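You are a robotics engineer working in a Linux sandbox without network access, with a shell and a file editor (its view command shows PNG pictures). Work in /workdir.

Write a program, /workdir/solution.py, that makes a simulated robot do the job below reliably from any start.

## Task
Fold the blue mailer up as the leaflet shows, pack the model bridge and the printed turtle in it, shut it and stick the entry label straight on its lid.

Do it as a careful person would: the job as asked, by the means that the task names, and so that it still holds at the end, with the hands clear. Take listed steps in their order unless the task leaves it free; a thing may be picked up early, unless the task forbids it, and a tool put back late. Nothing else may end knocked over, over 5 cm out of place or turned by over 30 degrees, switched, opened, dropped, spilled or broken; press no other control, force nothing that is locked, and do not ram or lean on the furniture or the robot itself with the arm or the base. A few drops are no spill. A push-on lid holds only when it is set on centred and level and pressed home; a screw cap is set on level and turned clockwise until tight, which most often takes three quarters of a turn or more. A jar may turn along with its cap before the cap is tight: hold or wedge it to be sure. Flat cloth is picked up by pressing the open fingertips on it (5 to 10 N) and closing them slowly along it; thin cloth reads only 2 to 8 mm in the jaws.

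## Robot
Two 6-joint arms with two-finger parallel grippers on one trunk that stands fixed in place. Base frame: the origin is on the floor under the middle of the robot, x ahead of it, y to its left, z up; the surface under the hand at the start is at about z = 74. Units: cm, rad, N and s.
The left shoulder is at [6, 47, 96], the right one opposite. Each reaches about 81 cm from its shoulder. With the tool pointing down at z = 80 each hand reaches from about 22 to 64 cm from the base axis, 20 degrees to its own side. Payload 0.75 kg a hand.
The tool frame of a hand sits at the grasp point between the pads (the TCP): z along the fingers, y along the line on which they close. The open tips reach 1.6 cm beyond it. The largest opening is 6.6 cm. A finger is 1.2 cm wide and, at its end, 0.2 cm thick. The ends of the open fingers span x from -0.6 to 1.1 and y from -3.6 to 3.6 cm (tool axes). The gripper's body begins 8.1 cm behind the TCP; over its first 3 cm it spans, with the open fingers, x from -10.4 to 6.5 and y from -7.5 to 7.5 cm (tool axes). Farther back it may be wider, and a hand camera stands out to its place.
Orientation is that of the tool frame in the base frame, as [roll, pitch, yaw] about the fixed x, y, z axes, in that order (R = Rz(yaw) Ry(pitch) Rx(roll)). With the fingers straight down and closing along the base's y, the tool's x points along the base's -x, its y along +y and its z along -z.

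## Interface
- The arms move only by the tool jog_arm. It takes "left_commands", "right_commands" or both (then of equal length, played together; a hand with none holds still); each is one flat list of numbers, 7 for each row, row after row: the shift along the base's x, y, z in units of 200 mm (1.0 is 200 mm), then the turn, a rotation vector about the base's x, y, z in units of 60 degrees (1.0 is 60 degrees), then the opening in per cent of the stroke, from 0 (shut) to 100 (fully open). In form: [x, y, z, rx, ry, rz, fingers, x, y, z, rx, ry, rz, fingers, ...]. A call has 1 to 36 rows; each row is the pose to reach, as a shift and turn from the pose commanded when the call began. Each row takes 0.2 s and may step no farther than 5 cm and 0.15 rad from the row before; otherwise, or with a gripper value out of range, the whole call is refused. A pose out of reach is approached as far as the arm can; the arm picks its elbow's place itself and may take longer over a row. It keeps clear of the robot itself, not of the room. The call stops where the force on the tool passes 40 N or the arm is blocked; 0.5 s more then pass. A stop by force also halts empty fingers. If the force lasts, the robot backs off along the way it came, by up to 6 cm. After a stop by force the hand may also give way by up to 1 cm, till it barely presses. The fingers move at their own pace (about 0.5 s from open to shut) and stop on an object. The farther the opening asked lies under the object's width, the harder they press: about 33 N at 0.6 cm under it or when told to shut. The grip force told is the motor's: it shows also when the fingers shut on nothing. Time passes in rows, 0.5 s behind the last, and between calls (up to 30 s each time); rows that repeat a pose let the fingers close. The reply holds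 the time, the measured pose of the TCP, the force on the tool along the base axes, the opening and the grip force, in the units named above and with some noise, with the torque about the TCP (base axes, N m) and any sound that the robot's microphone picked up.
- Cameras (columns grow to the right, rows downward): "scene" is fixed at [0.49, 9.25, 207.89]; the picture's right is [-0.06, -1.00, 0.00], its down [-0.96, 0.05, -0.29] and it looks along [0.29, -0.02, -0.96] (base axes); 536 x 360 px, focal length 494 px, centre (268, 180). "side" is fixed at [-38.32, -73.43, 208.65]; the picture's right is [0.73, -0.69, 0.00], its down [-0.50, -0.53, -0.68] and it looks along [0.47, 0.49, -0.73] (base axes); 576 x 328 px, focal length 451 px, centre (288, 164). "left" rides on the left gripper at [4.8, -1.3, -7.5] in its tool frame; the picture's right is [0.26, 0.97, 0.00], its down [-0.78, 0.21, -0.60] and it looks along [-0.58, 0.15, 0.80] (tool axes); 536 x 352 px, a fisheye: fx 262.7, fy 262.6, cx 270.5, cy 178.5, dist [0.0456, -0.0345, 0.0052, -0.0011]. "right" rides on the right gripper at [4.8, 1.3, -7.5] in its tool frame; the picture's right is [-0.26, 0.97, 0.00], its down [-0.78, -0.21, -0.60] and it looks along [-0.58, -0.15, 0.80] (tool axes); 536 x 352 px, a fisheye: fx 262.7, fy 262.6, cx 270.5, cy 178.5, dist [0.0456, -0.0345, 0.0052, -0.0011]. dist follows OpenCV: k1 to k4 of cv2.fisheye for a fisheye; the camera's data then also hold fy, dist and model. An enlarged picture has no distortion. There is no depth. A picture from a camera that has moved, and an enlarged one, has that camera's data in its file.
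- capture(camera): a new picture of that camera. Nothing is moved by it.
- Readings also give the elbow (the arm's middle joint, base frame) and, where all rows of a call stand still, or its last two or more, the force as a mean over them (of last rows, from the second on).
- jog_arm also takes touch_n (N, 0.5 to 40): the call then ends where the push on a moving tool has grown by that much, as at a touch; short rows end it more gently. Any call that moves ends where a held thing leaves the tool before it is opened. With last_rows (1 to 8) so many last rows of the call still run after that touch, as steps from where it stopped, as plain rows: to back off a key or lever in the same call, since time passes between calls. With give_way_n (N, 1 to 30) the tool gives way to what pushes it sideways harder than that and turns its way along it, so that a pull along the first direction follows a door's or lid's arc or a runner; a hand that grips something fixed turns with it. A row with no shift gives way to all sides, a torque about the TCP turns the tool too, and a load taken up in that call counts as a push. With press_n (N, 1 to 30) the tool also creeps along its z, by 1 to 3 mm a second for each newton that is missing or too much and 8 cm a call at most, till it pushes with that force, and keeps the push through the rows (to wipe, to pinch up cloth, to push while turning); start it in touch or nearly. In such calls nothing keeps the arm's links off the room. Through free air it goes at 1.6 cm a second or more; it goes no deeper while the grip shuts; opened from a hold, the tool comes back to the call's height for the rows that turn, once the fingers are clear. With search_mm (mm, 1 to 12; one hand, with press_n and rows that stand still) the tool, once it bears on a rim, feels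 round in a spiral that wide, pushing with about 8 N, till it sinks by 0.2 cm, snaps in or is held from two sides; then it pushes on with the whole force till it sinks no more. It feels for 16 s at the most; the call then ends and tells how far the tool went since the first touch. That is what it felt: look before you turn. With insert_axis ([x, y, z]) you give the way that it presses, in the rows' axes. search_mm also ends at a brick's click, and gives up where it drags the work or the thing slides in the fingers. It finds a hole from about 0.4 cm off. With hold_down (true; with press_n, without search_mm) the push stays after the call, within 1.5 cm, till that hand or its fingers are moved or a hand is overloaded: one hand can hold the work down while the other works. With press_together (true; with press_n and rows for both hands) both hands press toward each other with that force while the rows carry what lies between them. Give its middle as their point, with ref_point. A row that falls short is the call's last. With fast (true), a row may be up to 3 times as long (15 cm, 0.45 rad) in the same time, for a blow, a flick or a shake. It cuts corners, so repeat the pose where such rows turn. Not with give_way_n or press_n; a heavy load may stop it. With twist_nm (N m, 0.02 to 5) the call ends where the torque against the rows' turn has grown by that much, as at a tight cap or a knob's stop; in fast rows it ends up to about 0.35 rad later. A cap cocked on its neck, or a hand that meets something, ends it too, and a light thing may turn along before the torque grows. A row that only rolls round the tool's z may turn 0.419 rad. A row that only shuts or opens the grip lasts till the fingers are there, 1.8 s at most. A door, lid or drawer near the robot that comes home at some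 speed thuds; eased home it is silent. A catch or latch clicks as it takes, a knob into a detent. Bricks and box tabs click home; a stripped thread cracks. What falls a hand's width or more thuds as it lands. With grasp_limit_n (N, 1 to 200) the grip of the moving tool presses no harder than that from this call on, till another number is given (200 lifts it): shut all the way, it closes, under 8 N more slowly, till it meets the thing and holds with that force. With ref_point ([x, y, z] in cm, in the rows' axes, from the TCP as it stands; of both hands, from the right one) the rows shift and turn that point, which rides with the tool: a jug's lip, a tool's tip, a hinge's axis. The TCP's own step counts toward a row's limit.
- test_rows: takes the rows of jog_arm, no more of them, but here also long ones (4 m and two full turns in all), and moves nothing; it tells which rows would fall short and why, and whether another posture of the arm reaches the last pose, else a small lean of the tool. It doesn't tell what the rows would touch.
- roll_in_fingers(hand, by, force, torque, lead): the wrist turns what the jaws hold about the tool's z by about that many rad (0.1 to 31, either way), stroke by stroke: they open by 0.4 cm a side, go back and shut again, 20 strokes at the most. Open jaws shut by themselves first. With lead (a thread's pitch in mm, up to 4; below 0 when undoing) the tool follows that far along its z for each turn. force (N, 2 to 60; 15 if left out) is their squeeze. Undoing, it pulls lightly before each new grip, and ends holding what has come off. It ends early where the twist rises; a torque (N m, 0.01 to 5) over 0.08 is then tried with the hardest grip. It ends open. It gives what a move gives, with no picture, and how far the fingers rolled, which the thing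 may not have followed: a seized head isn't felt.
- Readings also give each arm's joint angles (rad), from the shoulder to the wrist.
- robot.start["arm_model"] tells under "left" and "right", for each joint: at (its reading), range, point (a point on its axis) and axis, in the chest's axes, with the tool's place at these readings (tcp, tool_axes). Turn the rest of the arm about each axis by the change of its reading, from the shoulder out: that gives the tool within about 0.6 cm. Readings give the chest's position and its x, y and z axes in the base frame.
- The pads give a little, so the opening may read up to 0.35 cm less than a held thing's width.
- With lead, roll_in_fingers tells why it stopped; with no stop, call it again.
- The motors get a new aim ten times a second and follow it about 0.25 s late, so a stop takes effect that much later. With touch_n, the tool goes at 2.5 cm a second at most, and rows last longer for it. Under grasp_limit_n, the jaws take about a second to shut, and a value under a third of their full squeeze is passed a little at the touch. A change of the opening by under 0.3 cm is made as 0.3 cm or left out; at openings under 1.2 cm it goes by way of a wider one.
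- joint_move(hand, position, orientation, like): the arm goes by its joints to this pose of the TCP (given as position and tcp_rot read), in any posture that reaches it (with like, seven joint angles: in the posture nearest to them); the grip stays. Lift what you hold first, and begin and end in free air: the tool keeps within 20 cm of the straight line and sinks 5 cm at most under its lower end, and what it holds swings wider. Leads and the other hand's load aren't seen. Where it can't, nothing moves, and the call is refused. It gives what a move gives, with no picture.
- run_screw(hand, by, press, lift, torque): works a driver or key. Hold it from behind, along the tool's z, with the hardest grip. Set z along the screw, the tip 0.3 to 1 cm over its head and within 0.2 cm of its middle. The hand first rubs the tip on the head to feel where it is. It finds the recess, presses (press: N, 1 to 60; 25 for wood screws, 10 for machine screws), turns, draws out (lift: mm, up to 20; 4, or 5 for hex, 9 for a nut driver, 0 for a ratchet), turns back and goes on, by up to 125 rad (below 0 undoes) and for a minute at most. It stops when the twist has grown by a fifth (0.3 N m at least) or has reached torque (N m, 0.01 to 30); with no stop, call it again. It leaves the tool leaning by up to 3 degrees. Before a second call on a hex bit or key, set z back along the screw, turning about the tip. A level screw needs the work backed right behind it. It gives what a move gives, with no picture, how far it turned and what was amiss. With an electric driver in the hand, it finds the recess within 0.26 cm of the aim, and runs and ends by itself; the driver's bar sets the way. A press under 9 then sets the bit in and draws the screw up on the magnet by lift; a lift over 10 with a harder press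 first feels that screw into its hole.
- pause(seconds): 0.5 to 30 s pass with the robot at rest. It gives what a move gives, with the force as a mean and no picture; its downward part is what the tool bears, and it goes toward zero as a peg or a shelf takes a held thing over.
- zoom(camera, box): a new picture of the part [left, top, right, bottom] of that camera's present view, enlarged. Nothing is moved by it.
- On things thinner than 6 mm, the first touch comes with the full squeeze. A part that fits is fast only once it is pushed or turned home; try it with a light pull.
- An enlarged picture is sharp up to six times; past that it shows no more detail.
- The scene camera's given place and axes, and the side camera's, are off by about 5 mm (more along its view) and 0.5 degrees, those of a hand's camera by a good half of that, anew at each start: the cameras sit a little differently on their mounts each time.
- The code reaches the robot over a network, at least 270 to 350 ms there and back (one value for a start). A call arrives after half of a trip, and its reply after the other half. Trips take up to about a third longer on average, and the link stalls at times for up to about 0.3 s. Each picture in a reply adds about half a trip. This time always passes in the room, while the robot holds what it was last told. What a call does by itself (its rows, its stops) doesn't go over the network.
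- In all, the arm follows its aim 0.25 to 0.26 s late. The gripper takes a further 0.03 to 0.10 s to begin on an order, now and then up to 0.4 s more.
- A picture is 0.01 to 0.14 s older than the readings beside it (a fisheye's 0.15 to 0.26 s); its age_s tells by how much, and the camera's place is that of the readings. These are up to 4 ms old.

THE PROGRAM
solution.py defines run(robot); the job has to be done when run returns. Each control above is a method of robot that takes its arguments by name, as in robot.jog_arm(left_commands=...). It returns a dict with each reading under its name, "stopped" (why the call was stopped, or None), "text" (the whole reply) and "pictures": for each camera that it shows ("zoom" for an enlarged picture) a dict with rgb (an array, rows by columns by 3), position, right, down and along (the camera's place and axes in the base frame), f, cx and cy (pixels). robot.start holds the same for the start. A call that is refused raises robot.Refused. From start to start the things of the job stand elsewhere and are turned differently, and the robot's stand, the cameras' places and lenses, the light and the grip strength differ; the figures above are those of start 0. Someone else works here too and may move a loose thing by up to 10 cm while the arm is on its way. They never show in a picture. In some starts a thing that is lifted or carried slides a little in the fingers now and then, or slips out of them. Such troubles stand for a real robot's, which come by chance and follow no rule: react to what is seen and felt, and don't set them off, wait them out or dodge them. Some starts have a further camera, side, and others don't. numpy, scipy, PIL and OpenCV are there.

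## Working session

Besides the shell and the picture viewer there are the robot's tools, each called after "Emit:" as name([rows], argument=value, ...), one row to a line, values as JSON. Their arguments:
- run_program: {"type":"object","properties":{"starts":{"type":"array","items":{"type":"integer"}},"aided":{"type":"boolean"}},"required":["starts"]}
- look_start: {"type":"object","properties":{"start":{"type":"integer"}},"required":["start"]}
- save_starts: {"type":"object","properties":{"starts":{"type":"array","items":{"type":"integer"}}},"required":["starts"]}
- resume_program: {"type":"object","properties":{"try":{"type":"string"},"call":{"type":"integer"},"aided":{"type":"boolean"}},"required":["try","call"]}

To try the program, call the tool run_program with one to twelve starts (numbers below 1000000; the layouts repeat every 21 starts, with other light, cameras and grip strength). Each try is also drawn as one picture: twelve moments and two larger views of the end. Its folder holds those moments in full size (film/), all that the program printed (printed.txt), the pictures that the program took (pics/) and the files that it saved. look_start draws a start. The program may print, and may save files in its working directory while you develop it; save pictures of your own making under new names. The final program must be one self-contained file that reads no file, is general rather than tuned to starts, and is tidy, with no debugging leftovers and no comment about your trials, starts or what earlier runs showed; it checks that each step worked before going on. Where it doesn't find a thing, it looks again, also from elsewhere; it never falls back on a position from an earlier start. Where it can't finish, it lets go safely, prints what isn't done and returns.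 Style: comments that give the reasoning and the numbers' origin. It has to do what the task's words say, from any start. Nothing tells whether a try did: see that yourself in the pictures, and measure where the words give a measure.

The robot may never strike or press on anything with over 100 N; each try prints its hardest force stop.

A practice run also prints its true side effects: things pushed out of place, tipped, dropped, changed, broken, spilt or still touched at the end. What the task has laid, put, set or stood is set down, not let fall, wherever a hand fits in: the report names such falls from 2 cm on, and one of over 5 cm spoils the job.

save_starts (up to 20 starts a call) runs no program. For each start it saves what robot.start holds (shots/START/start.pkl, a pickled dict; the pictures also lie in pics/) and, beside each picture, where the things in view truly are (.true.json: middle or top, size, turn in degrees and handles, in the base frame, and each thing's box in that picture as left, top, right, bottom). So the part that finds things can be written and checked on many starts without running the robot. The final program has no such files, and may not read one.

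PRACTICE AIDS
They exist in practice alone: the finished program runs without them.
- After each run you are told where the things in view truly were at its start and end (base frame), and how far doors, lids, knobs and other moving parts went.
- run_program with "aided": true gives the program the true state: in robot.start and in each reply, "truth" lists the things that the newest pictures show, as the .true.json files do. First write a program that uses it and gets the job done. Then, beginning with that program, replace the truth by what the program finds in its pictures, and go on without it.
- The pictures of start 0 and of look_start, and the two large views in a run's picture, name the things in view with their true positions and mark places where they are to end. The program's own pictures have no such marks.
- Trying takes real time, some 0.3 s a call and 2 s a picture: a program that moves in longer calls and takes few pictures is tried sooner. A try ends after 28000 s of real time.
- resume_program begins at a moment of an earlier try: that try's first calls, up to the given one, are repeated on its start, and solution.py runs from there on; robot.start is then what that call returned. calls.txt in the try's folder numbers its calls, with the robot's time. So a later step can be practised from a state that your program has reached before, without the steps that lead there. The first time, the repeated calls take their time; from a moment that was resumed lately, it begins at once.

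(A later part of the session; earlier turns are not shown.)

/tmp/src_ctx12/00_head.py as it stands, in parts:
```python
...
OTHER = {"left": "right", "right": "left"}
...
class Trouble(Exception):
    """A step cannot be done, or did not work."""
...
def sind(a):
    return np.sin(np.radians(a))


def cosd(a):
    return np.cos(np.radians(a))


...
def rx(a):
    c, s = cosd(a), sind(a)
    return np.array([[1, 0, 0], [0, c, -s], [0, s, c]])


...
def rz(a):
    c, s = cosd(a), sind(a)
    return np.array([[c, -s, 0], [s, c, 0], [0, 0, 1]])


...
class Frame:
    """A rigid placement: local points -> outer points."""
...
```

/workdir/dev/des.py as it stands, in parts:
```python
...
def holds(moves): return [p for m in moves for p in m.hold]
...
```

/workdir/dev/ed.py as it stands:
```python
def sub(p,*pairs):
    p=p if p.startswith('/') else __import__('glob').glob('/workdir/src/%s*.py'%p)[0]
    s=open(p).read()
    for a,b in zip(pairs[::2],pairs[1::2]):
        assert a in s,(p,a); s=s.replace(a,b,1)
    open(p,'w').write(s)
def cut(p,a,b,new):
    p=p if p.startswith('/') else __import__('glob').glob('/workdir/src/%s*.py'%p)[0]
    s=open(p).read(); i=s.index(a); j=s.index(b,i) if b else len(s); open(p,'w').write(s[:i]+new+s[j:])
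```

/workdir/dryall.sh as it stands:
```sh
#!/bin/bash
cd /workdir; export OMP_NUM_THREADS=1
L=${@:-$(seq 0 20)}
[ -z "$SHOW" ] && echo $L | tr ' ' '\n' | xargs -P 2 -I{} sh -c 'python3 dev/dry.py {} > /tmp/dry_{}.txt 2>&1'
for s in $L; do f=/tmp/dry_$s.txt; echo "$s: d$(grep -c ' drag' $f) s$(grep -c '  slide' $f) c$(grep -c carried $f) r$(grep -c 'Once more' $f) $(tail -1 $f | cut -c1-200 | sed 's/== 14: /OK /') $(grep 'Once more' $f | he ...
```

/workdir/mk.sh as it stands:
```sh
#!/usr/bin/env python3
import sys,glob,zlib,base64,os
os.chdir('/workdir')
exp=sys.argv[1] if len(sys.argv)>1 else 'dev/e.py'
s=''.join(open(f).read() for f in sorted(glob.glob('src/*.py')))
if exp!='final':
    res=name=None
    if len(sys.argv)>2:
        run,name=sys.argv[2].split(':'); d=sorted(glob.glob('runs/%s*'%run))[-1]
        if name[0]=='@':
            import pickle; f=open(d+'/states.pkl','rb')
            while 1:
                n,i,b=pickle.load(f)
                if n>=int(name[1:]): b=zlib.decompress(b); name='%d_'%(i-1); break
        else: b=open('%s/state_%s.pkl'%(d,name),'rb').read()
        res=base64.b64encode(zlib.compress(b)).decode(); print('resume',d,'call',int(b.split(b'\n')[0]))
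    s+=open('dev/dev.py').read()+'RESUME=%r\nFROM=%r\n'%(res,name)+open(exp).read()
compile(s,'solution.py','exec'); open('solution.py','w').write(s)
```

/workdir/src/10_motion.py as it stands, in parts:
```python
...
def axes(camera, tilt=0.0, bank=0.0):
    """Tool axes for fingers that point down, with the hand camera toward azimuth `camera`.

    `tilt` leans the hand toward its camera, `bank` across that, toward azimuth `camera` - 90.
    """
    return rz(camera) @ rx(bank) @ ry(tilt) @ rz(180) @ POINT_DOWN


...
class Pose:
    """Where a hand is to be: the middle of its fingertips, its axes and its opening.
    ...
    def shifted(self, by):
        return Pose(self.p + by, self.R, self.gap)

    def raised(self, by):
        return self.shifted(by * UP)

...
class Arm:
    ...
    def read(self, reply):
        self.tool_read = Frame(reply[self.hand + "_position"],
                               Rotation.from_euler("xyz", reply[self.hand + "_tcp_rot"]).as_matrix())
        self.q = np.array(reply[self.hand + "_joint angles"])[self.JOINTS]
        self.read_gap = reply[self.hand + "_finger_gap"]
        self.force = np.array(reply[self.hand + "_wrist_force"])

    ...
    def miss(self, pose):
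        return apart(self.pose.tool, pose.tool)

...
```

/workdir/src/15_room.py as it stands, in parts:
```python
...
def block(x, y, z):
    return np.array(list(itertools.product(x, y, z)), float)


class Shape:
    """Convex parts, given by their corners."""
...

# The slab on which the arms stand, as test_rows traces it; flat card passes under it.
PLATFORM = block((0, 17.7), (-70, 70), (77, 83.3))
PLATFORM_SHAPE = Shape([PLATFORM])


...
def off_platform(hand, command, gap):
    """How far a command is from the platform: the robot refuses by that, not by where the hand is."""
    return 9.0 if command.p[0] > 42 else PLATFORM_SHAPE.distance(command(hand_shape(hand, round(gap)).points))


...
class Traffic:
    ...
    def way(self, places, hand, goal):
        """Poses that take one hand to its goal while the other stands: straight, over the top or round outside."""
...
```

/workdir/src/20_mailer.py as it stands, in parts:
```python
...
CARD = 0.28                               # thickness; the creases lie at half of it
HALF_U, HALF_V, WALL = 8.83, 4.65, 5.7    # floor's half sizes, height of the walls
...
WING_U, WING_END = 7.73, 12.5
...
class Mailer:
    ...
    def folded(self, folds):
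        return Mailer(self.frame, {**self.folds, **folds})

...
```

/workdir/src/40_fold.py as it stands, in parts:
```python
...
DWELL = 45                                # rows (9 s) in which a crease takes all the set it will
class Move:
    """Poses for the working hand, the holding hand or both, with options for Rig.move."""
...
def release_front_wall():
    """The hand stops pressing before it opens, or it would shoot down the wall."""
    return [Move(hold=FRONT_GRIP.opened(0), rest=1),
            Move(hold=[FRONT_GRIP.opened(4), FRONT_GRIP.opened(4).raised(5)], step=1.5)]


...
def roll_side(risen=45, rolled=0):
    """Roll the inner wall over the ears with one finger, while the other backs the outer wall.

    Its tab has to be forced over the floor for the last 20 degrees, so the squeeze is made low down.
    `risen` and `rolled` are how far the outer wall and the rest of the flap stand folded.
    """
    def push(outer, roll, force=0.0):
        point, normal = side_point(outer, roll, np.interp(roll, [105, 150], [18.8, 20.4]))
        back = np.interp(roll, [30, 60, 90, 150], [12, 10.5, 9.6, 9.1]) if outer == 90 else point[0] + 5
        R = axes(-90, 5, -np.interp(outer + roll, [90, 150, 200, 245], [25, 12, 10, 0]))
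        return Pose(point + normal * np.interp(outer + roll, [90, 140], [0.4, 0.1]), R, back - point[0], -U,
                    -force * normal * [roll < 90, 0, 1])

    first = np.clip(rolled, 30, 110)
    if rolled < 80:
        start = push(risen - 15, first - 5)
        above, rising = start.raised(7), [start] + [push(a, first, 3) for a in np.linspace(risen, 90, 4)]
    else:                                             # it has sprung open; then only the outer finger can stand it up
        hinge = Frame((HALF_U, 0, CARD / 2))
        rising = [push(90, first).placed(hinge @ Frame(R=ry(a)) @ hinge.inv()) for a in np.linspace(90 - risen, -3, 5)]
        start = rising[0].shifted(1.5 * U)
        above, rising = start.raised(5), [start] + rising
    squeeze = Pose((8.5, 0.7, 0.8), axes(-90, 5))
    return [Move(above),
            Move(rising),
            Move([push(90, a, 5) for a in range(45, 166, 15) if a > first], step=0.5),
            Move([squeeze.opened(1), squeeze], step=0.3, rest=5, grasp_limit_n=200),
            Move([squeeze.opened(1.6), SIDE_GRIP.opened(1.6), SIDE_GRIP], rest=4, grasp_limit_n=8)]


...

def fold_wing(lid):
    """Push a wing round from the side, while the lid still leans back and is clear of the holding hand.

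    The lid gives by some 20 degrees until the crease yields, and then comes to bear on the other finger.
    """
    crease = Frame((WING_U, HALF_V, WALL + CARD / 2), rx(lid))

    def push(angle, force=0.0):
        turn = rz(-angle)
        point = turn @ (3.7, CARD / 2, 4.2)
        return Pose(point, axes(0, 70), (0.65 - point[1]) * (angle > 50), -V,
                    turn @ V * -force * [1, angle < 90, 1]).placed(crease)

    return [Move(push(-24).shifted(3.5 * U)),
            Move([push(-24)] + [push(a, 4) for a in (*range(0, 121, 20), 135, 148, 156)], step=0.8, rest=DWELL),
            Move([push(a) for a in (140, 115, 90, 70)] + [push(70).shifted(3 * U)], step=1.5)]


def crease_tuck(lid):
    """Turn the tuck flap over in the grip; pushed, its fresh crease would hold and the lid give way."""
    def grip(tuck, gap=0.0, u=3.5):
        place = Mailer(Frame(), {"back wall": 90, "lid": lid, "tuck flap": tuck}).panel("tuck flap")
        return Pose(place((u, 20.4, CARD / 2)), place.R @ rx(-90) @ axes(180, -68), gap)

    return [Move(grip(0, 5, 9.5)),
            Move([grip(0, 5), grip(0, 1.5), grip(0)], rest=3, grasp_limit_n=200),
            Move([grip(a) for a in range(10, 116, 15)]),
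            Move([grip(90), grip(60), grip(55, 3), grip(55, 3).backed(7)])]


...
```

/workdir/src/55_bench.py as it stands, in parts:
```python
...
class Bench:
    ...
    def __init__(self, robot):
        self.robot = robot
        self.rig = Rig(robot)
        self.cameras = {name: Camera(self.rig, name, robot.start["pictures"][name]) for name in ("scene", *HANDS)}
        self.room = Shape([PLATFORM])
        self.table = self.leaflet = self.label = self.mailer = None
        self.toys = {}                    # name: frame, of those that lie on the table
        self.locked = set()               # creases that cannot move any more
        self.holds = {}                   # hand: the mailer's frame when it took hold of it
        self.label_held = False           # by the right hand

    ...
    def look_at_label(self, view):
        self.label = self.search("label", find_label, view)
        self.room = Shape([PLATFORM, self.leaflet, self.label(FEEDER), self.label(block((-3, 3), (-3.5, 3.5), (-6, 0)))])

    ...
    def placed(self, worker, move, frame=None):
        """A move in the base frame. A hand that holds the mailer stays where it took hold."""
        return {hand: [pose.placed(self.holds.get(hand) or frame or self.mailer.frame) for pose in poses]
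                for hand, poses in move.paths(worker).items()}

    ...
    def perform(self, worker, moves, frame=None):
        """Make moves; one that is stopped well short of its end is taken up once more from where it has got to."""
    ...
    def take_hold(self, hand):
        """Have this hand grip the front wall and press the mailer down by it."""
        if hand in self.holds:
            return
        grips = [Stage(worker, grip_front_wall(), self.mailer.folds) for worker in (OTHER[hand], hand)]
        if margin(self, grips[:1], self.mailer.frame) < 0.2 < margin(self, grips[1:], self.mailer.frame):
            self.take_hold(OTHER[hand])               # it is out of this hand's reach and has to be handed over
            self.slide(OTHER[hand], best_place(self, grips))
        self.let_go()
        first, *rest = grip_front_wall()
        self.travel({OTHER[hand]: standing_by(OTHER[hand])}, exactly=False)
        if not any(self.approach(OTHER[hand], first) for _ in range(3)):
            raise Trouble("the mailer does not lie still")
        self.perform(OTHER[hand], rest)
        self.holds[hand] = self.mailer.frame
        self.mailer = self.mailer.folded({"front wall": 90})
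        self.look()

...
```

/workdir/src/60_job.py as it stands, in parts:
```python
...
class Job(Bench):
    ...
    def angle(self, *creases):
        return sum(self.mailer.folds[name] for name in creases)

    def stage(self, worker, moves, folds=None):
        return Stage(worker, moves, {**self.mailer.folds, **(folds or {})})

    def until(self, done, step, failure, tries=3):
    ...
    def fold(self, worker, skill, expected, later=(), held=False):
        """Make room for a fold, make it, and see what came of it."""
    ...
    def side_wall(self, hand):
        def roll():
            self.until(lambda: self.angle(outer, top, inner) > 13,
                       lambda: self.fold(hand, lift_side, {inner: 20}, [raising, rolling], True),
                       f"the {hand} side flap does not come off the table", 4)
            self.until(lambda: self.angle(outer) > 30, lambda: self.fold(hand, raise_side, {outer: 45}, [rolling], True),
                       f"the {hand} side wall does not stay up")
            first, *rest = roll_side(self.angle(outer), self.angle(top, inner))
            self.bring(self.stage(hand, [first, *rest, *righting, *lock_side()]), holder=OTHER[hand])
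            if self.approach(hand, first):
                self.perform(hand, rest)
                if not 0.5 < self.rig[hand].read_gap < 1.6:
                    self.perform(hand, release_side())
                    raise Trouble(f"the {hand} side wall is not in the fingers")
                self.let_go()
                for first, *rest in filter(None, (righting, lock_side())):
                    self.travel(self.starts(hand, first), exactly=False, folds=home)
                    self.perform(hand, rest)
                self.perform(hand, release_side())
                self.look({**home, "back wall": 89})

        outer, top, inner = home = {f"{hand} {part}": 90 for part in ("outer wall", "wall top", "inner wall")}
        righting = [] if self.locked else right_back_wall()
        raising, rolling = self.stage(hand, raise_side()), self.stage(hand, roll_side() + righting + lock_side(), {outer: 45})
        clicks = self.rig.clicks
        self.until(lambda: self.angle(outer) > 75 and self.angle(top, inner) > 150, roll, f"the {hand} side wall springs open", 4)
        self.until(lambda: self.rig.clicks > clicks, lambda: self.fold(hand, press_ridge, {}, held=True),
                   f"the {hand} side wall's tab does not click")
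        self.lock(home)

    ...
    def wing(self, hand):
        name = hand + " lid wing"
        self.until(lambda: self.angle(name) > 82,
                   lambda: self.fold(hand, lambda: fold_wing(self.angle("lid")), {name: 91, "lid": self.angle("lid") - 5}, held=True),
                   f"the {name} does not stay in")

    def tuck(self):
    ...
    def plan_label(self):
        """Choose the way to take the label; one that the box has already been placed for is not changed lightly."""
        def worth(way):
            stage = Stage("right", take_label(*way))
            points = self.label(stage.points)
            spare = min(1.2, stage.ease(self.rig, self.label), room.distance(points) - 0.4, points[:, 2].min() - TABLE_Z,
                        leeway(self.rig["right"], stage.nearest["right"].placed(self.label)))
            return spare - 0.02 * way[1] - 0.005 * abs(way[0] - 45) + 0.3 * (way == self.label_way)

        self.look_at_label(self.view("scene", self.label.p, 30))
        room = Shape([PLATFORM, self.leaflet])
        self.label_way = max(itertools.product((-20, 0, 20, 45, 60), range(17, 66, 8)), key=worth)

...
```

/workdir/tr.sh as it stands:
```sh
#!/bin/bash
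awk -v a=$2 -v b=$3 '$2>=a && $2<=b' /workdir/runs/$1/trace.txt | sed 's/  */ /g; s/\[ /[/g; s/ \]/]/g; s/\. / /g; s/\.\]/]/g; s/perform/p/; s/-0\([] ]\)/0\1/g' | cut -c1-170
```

```bash
cd /workdir && grep -n PLATFORM src/*.py dev/dry.py dev/dev.py dev/reg.py; cat > /tmp/e.py <<'E'
exec(open('/workdir/dev/ed.py').read())
sub('15','''# The slab on which the arms stand, as test_rows traces it; flat card passes under it.
PLATFORM = block((0, 17.7), (-70, 70), (77, 83.3))
PLATFORM_SHAPE = Shape([PLATFORM])
''','''# The robot's platform and the arms' bases on it, as test_rows traces them; flat card passes under it.
PLATFORM = Shape([block((0, 17.7), (-70, 70), (77, 83.3))]
                 + [np.array([(6 + r * cosd(a), y + r * sind(a), z) for a in range(0, 360, 30)
                              for r, z in ((11, 83), (11, 93), (6, 101))]) for y in (-47, 47)])
''','PLATFORM_SHAPE.distance','PLATFORM.distance')
sub('55','self.room = Shape([PLATFORM])','self.room = PLATFORM','Shape([PLATFORM, self.leaflet','Shape([*PLATFORM.parts, self.leaflet',
'''        self.holds[hand] = self.mailer.frame
        self.mailer = self.mailer.folded({"front wall": 90})
''','''        if self.rig[hand].miss(self.rig[hand].target) > 1.2:
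            self.perform(OTHER[hand], release_front_wall())
            raise Trouble("the hand does not get down onto the front wall")
        self.holds[hand] = self.mailer.frame
        self.mailer = self.mailer.folded({"front wall": 90})
''')
sub('60','Shape([PLATFORM, self.leaflet])','Shape([*PLATFORM.parts, self.leaflet])',
'''        self.until(lambda: self.angle(outer) > 75 and self.angle(top, inner) > 150, roll, f"the {hand} side wall springs open", 4)
''','''        # From above, the inner wall is blue on blue; the click is the surer sign.
        self.until(lambda: self.angle(outer) > 75 and (self.rig.clicks > clicks or self.angle(top, inner) > 150),
                   roll, f"the {hand} side wall springs open", 4)
''',
'''        name = hand + " lid wing"
''','''        name = hand + " lid wing"
        self.until(lambda: self.angle(name) > 9,
                   lambda: self.fold(hand, lambda: crease_wing(self.angle("lid")), {name: 20}, [folding], True),
                   f"the {name} does not take a crease")
''','''        name = hand + " lid wing"
''','''        name, folding = hand + " lid wing", self.stage(hand, fold_wing(self.angle("lid")))
''')
sub('40','above, rising = start.raised(7), [start]','above, rising = start.shifted((4.5, 0, 6)), [start]',
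'''def fold_wing(lid):
    """Push a wing round from the side, while the lid still leans back and is clear of the holding hand.

    The lid gives by some 20 degrees until the crease yields, and then comes to bear on the other finger.
    """
    crease = Frame((WING_U, HALF_V, WALL + CARD / 2), rx(lid))

''','''def wing_crease(lid):
    """A frame whose z axis is the wing's crease and whose y axis points out of the lid's outer face."""
    return Frame((WING_U, HALF_V, WALL + CARD / 2), rx(lid))


def crease_wing(lid):
    """Turn a wing in the grip; pushed, its fresh crease would hold and the lid give way."""
    def grip(angle, gap=0.0, reach=1.4):
        return Pose((reach, 0, 4.5), axes(0, 70), gap).placed(wing_crease(lid) @ Frame(R=rz(-angle)))

    return [Move(grip(0, 4.5, 7)),
            Move([grip(0, 4.5), grip(0, 1.5), grip(0)], rest=3, grasp_limit_n=200),
            Move([grip(a) for a in range(12, 49, 12)], rest=DWELL // 3),
            Move([grip(24), grip(22, 3), grip(22, 3, 7.5)])]


def fold_wing(lid):
    """Push a creased wing round from the side, while the lid still leans back and is clear of the holding hand.

    The lid gives by some 20 degrees, and then comes to bear on the other finger.
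    """
''','.placed(crease)','.placed(wing_crease(lid))',
'''"""Turn the tuck flap over in the grip; pushed, its fresh crease would hold and the lid give way."""''','''"""Turn the tuck flap over in the grip, as a wing is."""''')
E
python3 /tmp/e.py; cat dev/dry.py; for d in runs/106_start* runs/110_start*; do grep -B1 -A0 -E '^  l ' $d/trace.txt | grep -E '^    m [0-9]+ f [lr] \[ *-?2\.[3-7] +-4\.[5-8] +3\.4\][^|]*$' | sed 's/.* e\[//; s/\].*//' ; done | python3 -c "
import sys,numpy as np
a=np.array([list(map(float,l.split())) for l in sys.stdin]); print(len(a),np.sort(np.linalg.norm(a,axis=1))[-12:].round(2))"
```

```text
src/15_room.py:47:PLATFORM = block((0, 17.7), (-70, 70), (77, 83.3))
src/15_room.py:48:PLATFORM_SHAPE = Shape([PLATFORM])
src/15_room.py:60:    return 9.0 if command.p[0] > 42 else PLATFORM_SHAPE.distance(command(hand_shape(hand, round(gap)).points))
src/55_bench.py:18:        self.room = Shape([PLATFORM])
src/55_bench.py:85:        self.room = Shape([PLATFORM, self.leaflet, self.label(FEEDER), self.label(block((-3, 3), (-3.5, 3.5), (-6, 0)))])
src/60_job.py:146:        room = Shape([PLATFORM, self.leaflet])
# dry.py START...: run solution.py with a perfect robot and perfect perception
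import sys,pickle,os,numpy as np
sys.path.insert(0,'/workdir/dev')
os.makedirs('/tmp/dry',exist_ok=True); os.chdir('/tmp/dry')
LAY=pickle.load(open('/workdir/dev/lay.pkl','rb'))
import glob
SRC=''.join(open(f).read() for f in sorted(glob.glob('/workdir/src/*.py')))+open('/workdir/dev/dev.py').read()+'RESUME=None\nFROM=None\n'+open('/workdir/dev/e.py').read()
def one(st):
    G={'__name__':'sol','DRY':True}; exec(compile(SRC,'/workdir/solution.py','exec'),G)
    S=pickle.load(open(f'/workdir/shots/{st}/start.pkl','rb')); L=LAY[st%21]; ot=G['on_table']; clock=[0]; toys={n:ot(*L[n]) for n in('bridge','turtle')}
    class R:
        start=S
        class Refused(Exception): pass
        def jog_arm(s,**k): clock[0]+=1+.2*len(k.get('left_commands') or k['right_commands'])/7; return {**S,'clock':clock[0]}
        def zoom(s,**k): clock[0]+=.5; return {'pictures':{'zoom':None}}
    def take(self,reply):
        for a in self.arms.values(): a.q=a.goal.copy(); a.read_gap=max(a.gap,3*a.laden,.9)
        self.clicks+=1
    cnt=__import__('itertools').count()
    class V:
        def __init__(s,rig,name,p): s.name=name
        def hide(s,c): pass
    G['Rig'].take=take; G.update(View=V,find_table=lambda v:L['table'],find_leaflet=lambda v,t:L['leaflet'],find_label=lambda v:ot(*L['label'])@G['Frame']((0,0,7.5)),find_mailer=lambda v,m,t:G['Mailer'](ot(*L['blank'])),
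        calibrate=lambda r,v,b:(b,0),agreement=lambda v,m:1,label_in=lambda v,f:G['Frame']() if next(cnt) else None,find_toy=lambda v,t:toys[t.name],toy_patch=lambda v,t:(toys[t.name].p[:2],20))
    exec(open('/workdir/dev/dry_more.py').read(),G)
    old=G['Bench'].carry
    def carry(s,toy,places,**k): old(s,toy,places,**k); toys[toy.name]=s.toys.get(toy.name) or Packed(s)
    class Packed:
        def __init__(s,b): s.b=b
        p=property(lambda s:s.b.mailer.frame.p)
    G['Bench'].carry=carry; print('START',st); G['run'](R())
for a in sys.argv[1:]: one(int(a))
150 [0.46 0.46 0.46 0.47 0.47 0.49 0.5  0.54 0.54 0.58 0.63 1.45]
```

```bash
cd /workdir && ./dryall.sh
```

```text
Still running in the background as job /tmp/bash_jobs.1000/53b351cc0dc4 (pid 22057).
```

```bash
cd /workdir && cat /tmp/bash_jobs.1000/53b351cc0dc4/stdout; cat dev/reg.py | head -40; for s in 6 7 5; do sed -n '/== 9/,/== 13/p' /tmp/dry_$s.txt | grep -E 'slide|==' | cut -c1-40 | tr '\n' ' '; echo; done
```

```text
0: d2 s6 c4 r0 OK call 537, 1117 s sim, 69 real 
1: d3 s5 c4 r0 OK call 565, 1166 s sim, 86 real 
2: d2 s4 c4 r0 OK call 501, 1063 s sim, 55 real 
3: d3 s9 c3 r0 OK call 554, 1122 s sim, 98 real 
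4: d3 s4 c3 r0 OK call 547, 1141 s sim, 74 real 
5: d3 s9 c4 r0 OK call 588, 1248 s sim, 116 real 
6: d2 s7 c4 r0 OK call 525, 1118 s sim, 69 real 
7: d3 s10 c3 r0 OK call 560, 1164 s sim, 92 real 
8: d2 s4 c4 r0 OK call 507, 1081 s sim, 50 real 
9: d3 s5 c4 r0 OK call 521, 1076 s sim, 61 real 
10: d2 s7 c4 r0 OK call 540, 1138 s sim, 70 real 
11: d3 s6 c4 r0 OK call 572, 1181 s sim, 87 real 
12: d2 s4 c2 r0 OK call 491, 1030 s sim, 57 real 
13: d2 s4 c4 r0 OK call 508, 1069 s sim, 55 real 
14: d2 s8 c3 r0 OK call 550, 1143 s sim, 90 real 
15: d2 s6 c4 r0 OK call 536, 1117 s sim, 72 real 
16: d2 s5 c4 r0 OK call 510, 1073 s sim, 59 real 
17: d2 s6 c4 r0 OK call 531, 1124 s sim, 63 real 
18: d3 s6 c4 r0 OK call 539, 1142 s sim, 72 real 
19: d3 s8 c4 r0 OK call 551, 1150 s sim, 80 real 
20: d2 s5 c3 r0 OK call 513, 1082 s sim, 57 real 
import glob,pickle,sys,time
exec(''.join(open(f).read() for f in sorted(glob.glob('/workdir/src/*.py'))))
np.set_printoptions(suppress=True,precision=1,linewidth=200)
LAY=pickle.load(open('/workdir/dev/lay.pkl','rb'))
def W(**k):
    names={''.join(w[0] for w in n.split()):n for n in PANELS}; names['lid']='lid'
    return {names[a]:v for a,v in k.items()}
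def bench(k):
    class R: start=pickle.load(open(f'/workdir/shots/{k}/start.pkl','rb'))
    b=Job(R); l=LAY[k]; b.table=ConvexHull(l['table']); b.leaflet=l['leaflet']; b.search=lambda *a:on_table(*l['label'])@Frame((0,0,7.5)); b.look_at_label(None); b.mailer=Mailer(on_table(36,3,-90)); return b
BW=W(bw=88,lid=-52,lbe=-45,rbe=-45,fw=15); WL={**BW,**W(fw=88)}; BOX=W(bw=90,fw=90,lbe=90,rbe=90,lfe=90,rfe=90,row=90,rwt=90,riw=90,low=90,lwt=90,liw=90,lid=-55)
def stages():
    g=grip_front_wall(); S={'wing':('left',lift_wing(),{}),'back':('left',raise_back_wall(),{}),'wingR':('right',lift_wing(),{}),'backR':('right',raise_back_wall(),{})}
    for h in HANDS:
        c=h[0].upper(); S['front'+c]=(h,raise_front_wall(),BW)
        for n,f in(('be',fold_back_ear),('fe',fold_front_ear),('lift',lift_side),('raise',raise_side)): S[n+c]=(h,g+f(),WL)
        S['roll'+c]=(h,g+roll_side()+lock_side()+press_ridge(),WL); S['w'+c]=(h,g+fold_wing(-55),BOX)
    S['tuck']=('right',g+crease_tuck(-57),BOX); S['shut']=('right',hold_rim()+shut_lid(-55),BOX)
    return S
def why(b,worker,moves,F,top=6):
    out={}
    for i,m in enumerate(moves):
        for h,ps in m.paths(worker).items():
            for j,p in enumerate(ps):
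                T=p.placed(F).tool; a=b.rig[h]; q,sp=a.inverse(T); st=np.minimum(q-a.range[:,0],a.range[:,1]-q); pts=T(hand_shape(h,round(p.gap)).points)
                c={'reach':a.upper+a.fore-sp-.7,'base':sp-15,'j%d'%st.argmin():10*(st.min()-.06),'sing':10*(q[4]-.1)}
                c['cmd']=leeway(a,p.placed(F))
                for n,part in zip(('plat','leaf','feed','label'),b.room.parts): c[n]=SH(part).distance(pts)-.4
                for n,v in c.items():
                    k=('W' if h==worker else 'H')+n
                    if v<out.get(k,(9,))[0]: out[k]=(v,i,j)
    return ' '.join('%s%.1f@%d.%d'%(k,*v) for k,v in sorted(out.items(),key=lambda kv:kv[1])[:top] if v[0]<2.2)
_S={}
def SH(p):
    k=p.tobytes()
    if k not in _S: _S[k]=Shape([p])
    return _S[k]
def fs(F): return '(%.0f %.0f %.0f)'%(*F.p[:2],F.yaw)
def report(name,spec,ks,verbose=True):
    st=Stage(*spec); o=[]
== 9: call 380, 800 s sim, 50 real == 10: call 412, 860 s sim, 50 real   slide 428 (34.0 6.0 -100) got (34.0 6. == 11: call 439, 913 s sim, 56 real   slide 445 (30.0 12.0 -110) got (30.0 1 == 12: call 456, 956 s sim, 61 real   slide 465 (38.0 -6.0 -90) got (38.0 -6 == 13: call 487, 1029 s sim, 67 real 
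== 9: call 417, 847 s sim, 74 real == 10: call 449, 907 s sim, 74 real   slide 465 (39.0 4.5 -100) got (39.0 4. == 11: call 476, 961 s sim, 79 real   slide 482 (38.0 3.0 -90) got (38.0 3.0 == 12: call 493, 1002 s sim, 84 real   slide 501 (41.0 1.5 -110) got (41.0 1. == 13: call 522, 1070 s sim, 90 real 
== 9: call 442, 923 s sim, 95 real == 10: call 463, 964 s sim, 96 real   slide 481 (30.0 -13.5 -100) got (30.0  == 11: call 492, 1025 s sim, 102 real   slide 499 (30.0 -10.5 -105) got (30.0  == 12: call 521, 1085 s sim, 107 real   slide 529 (37.0 3.0 -100) got (37.0 3. == 13: call 550, 1155 s sim, 113 real 
```

```bash
cd /workdir && ./mk.sh dev/e.py 110_start70:9
```

```text
resume runs/110_start70 call 410
```

Emit:
resume_program(try="110_start70", call=410, aided=true)

```text
start 70: the program ran to its end; ended at 1247 s after 152 calls; force stops 0; side effects: none; picture: runs/112_start70/film.png
truly, at the start (base frame, cm): blue mailer middle [26.9, 1.6, 74.1], turned -100.0 degrees; model bridge middle [47.2, 17.5, 74.9], turned -147.0 degrees; blue mailer inside top [27.3, 1.6, 74.3], turned -100.0 degrees; printed turtle middle [47.4, 34.8, 74.8], turned 142.0 degrees; entry label middle [31.0, -26.4, 81.5], turned -70.0 degrees; blue mailer right outer wall middle [24.8, -9.9, 74.1], turned to -0.0 degrees (shut 90.0, open 0.0); blue mailer right back ear middle [32.2, -10.0, 74.1], turned to 0.0 degrees (shut 90.0, open 0.0); blue mailer back wall middle [34.3, 0.3, 74.1], turned to -0.0 degrees (shut 90.0, open 0.0); blue mailer right wall top middle [24.2, -13.0, 74.1], turned to -0.0 degrees (shut 90.0, open 0.0); blue mailer right front ear middle [17.8, -7.4, 74.1], turned to -0.0 degrees (shut 90.0, open 0.0); blue mailer right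 inner wall middle [23.7, -16.1, 74.1], turned to -0.0 degrees (shut 90.0, open 0.0); blue mailer right lid wing middle [39.7, -10.6, 74.1], turned to 0.0 degrees (shut 90.0, open 0.0); blue mailer front wall middle [19.5, 2.9, 74.1], turned to 0.0 degrees (shut 90.0, open 0.0); blue mailer lid middle [41.5, -1.0, 74.1], turned to -0.0 degrees (shut 90.0, open 0.0); label feeder middle [35.5, -24.7, 77.7], turned -70.0 degrees; blue mailer left wall top middle [29.5, 16.3, 74.1], turned to -0.0 degrees (shut 90.0, open 0.0)
truly, at the end (base frame, cm): blue mailer middle [40.2, -1.1, 74.1], turned -101.0 degrees; model bridge middle [40.7, 1.6, 75.2], turned 80.0 degrees; blue mailer inside top [40.6, -1.2, 74.3], turned -101.0 degrees; printed turtle middle [39.0, -4.7, 75.1], turned 167.0 degrees; entry label middle [39.7, -2.8, 79.8], turned -99.0 degrees; label feeder middle [35.5, -24.7, 77.7], turned -70.0 degrees
truly, parts that move: blue mailer right outer wall turns from 90 (shut) to 0 (open) degrees: -0 at the start, -0 to 90.5 on the way, 89.5 at the end; blue mailer right back ear turns from 90 (shut) to 0 (open) degrees: 0 at the start, -77.1 to 164.2 on the way, 89.4 at the end; blue mailer back wall turns from 90 (shut) to 0 (open) degrees: -0 at the start, -0.1 to 160.5 on the way, 91.3 at the end; blue mailer right wall top turns from 90 (shut) to 0 (open) degrees: -0 at the start, -0.1 to 90.5 on the way, 88.9 at the end; blue mailer right front ear turns from 90 (shut) to 0 (open) degrees: -0 at the start, -27.8 to 159.9 on the way, 89.4 at the end; blue mailer right inner wall turns from 90 (shut) to 0 (open) degrees: -0 at the start, -0 to 110.7 on the way, 90.3 at the end; blue mailer right lid wing turns from 90 (shut) to 0 (open) degrees: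 0 at the start, -7 to 150.6 on the way, 89.2 at the end; blue mailer front wall turns from 90 (shut) to 0 (open) degrees: 0 at the start, 0 to 148.5 on the way, 89.2 at the end
```

```bash
cd /workdir && cat runs/112_start70/log.txt | cut -c1-160; ./tr.sh 112_start70 421 445
```

```text
  L 431 (37.8 5.1 -88) a0.98 e(-0.1 0.3 0) llw=22/24
  L 442 (37.8 5.1 -88) a0.97 e(-0.1 0.3 0) lid=-55 llw=92/89
== 10: call 442, 969 s sim, 101 real
  slide 458 (37.0 3.0 -95) got (37.2 3.1 -95)
  L 469 (37.2 3.1 -94) a0.98 e(0.1 0.3 1) lid=-52 tf=52/54
== 11: call 469, 1026 s sim, 191 real
  slide 475 (37.0 6.0 -90) got (36.9 6.1 -91)
  L 486 (37.0 6.1 -91) a0.99 e(0.0 0.2 1) rlw=25/23
  L 497 (37.0 6.2 -90) a0.98 e(0.1 0.2 -0) lid=-54 rlw=90/89
== 12: call 497, 1091 s sim, 308 real
  slide 505 (40.0 -1.5 -100) got (39.9 -1.6 -100)
  L 526 (40.0 -1.5 -101) a0.97 e(-0.0 0.0 -0) lid=92 tf=88
== 13: call 526, 1168 s sim, 421 real
  label_in 528 None
  label_in 538 (-0.2 -0.8 0)
  label_in 547 (0.0 -0.2 2)
  label_in 549 (0.0 -0.2 2)
  label_in 551 (0.0 -0.2 2)
  label_in 553 (0.0 -0.2 2)
  label_in 562 (0.0 -0.2 2)
== 14: call 562, 1246 s sim, 517 real
 l 421 (37.8 5.1 -88) a0.98 e(-0.1 0.2 -1)
 m 422 f l [-14.7 8.2 8.6] e[0.1 0 0.1] F[0 -5 3] g4.6 | r [2.8 -4.6 3.4] e[-0.2 -0.1 0.2] F[0 -1 22] g0.2
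 l 425 (37.8 5.1 -88) a0.97 e(-0.1 0.2 -1)
 m 426 f l [-9.1 8.2 8.6] e[0.1 0.1 -0.2] F[-2 -6 5] g0.2 | r [2.8 -4.6 3.4] e[-0.2 -0.1 0.2] F[0 -2 20] g0.2
 m 427 f l [-8.7 7.6 9.4] e[0.1 -0.1 -0.1] F[2 1 -5] g0.2 | r [2.8 -4.6 3.4] e[-0.2 -0.1 0.2] F[0 0 20] g0.2
 m 428 f l [-14.7 6.5 10.8] e[-0.1 0.1 0] F[2 5 -4] g3.0 | r [2.8 -4.6 3.4] e[-0.1 -0.1 0.1] F[0 0 19] g0.2
 L 431 (37.8 5.1 -88) a0.98 e(-0.1 0.3 0) llw=22/24
 m 433 f l [-14.6 8.9 7.3] e[0 0 0] F[-1 -6 3] g0.0 | r [2.7 -4.6 3.4] e[-0.1 -0.1 0.1] F[1 -1 19] g0.2
 l 436 (37.8 5.1 -88) a0.98 e(-0.1 0.3 0)
 m 438 f l [-4.4 7.6 8.9] e[0 0 0] F[-3 -5 3] g2.3 | r [2.7 -4.6 3.4] e[-0.1 0 0.1] F[1 -1 18] g0.2
 m 439 f l [-12.1 7 9.6] e[-0.1 0.2 0.1] F[2 6 -5] g4.1 | r [2.7 -4.6 3.4] e[-0.1 0 0.1] F[1 0 19] g0.2
 L 442 (37.8 5.1 -88) a0.97 e(-0.1 0.3 0) lid=-55 llw=92/89
 m 444 f r [2.7 -4.6 3.4] e[-0.1 -0.1 0] F[2 -4 3] g0.2
 m 445 f r [2.7 -4.6 8.4] e[-0.1 0 0] F[-1 0 -5] g4.0
```

```bash
cd /workdir; ./mk.sh
```

```text
(no output)
```

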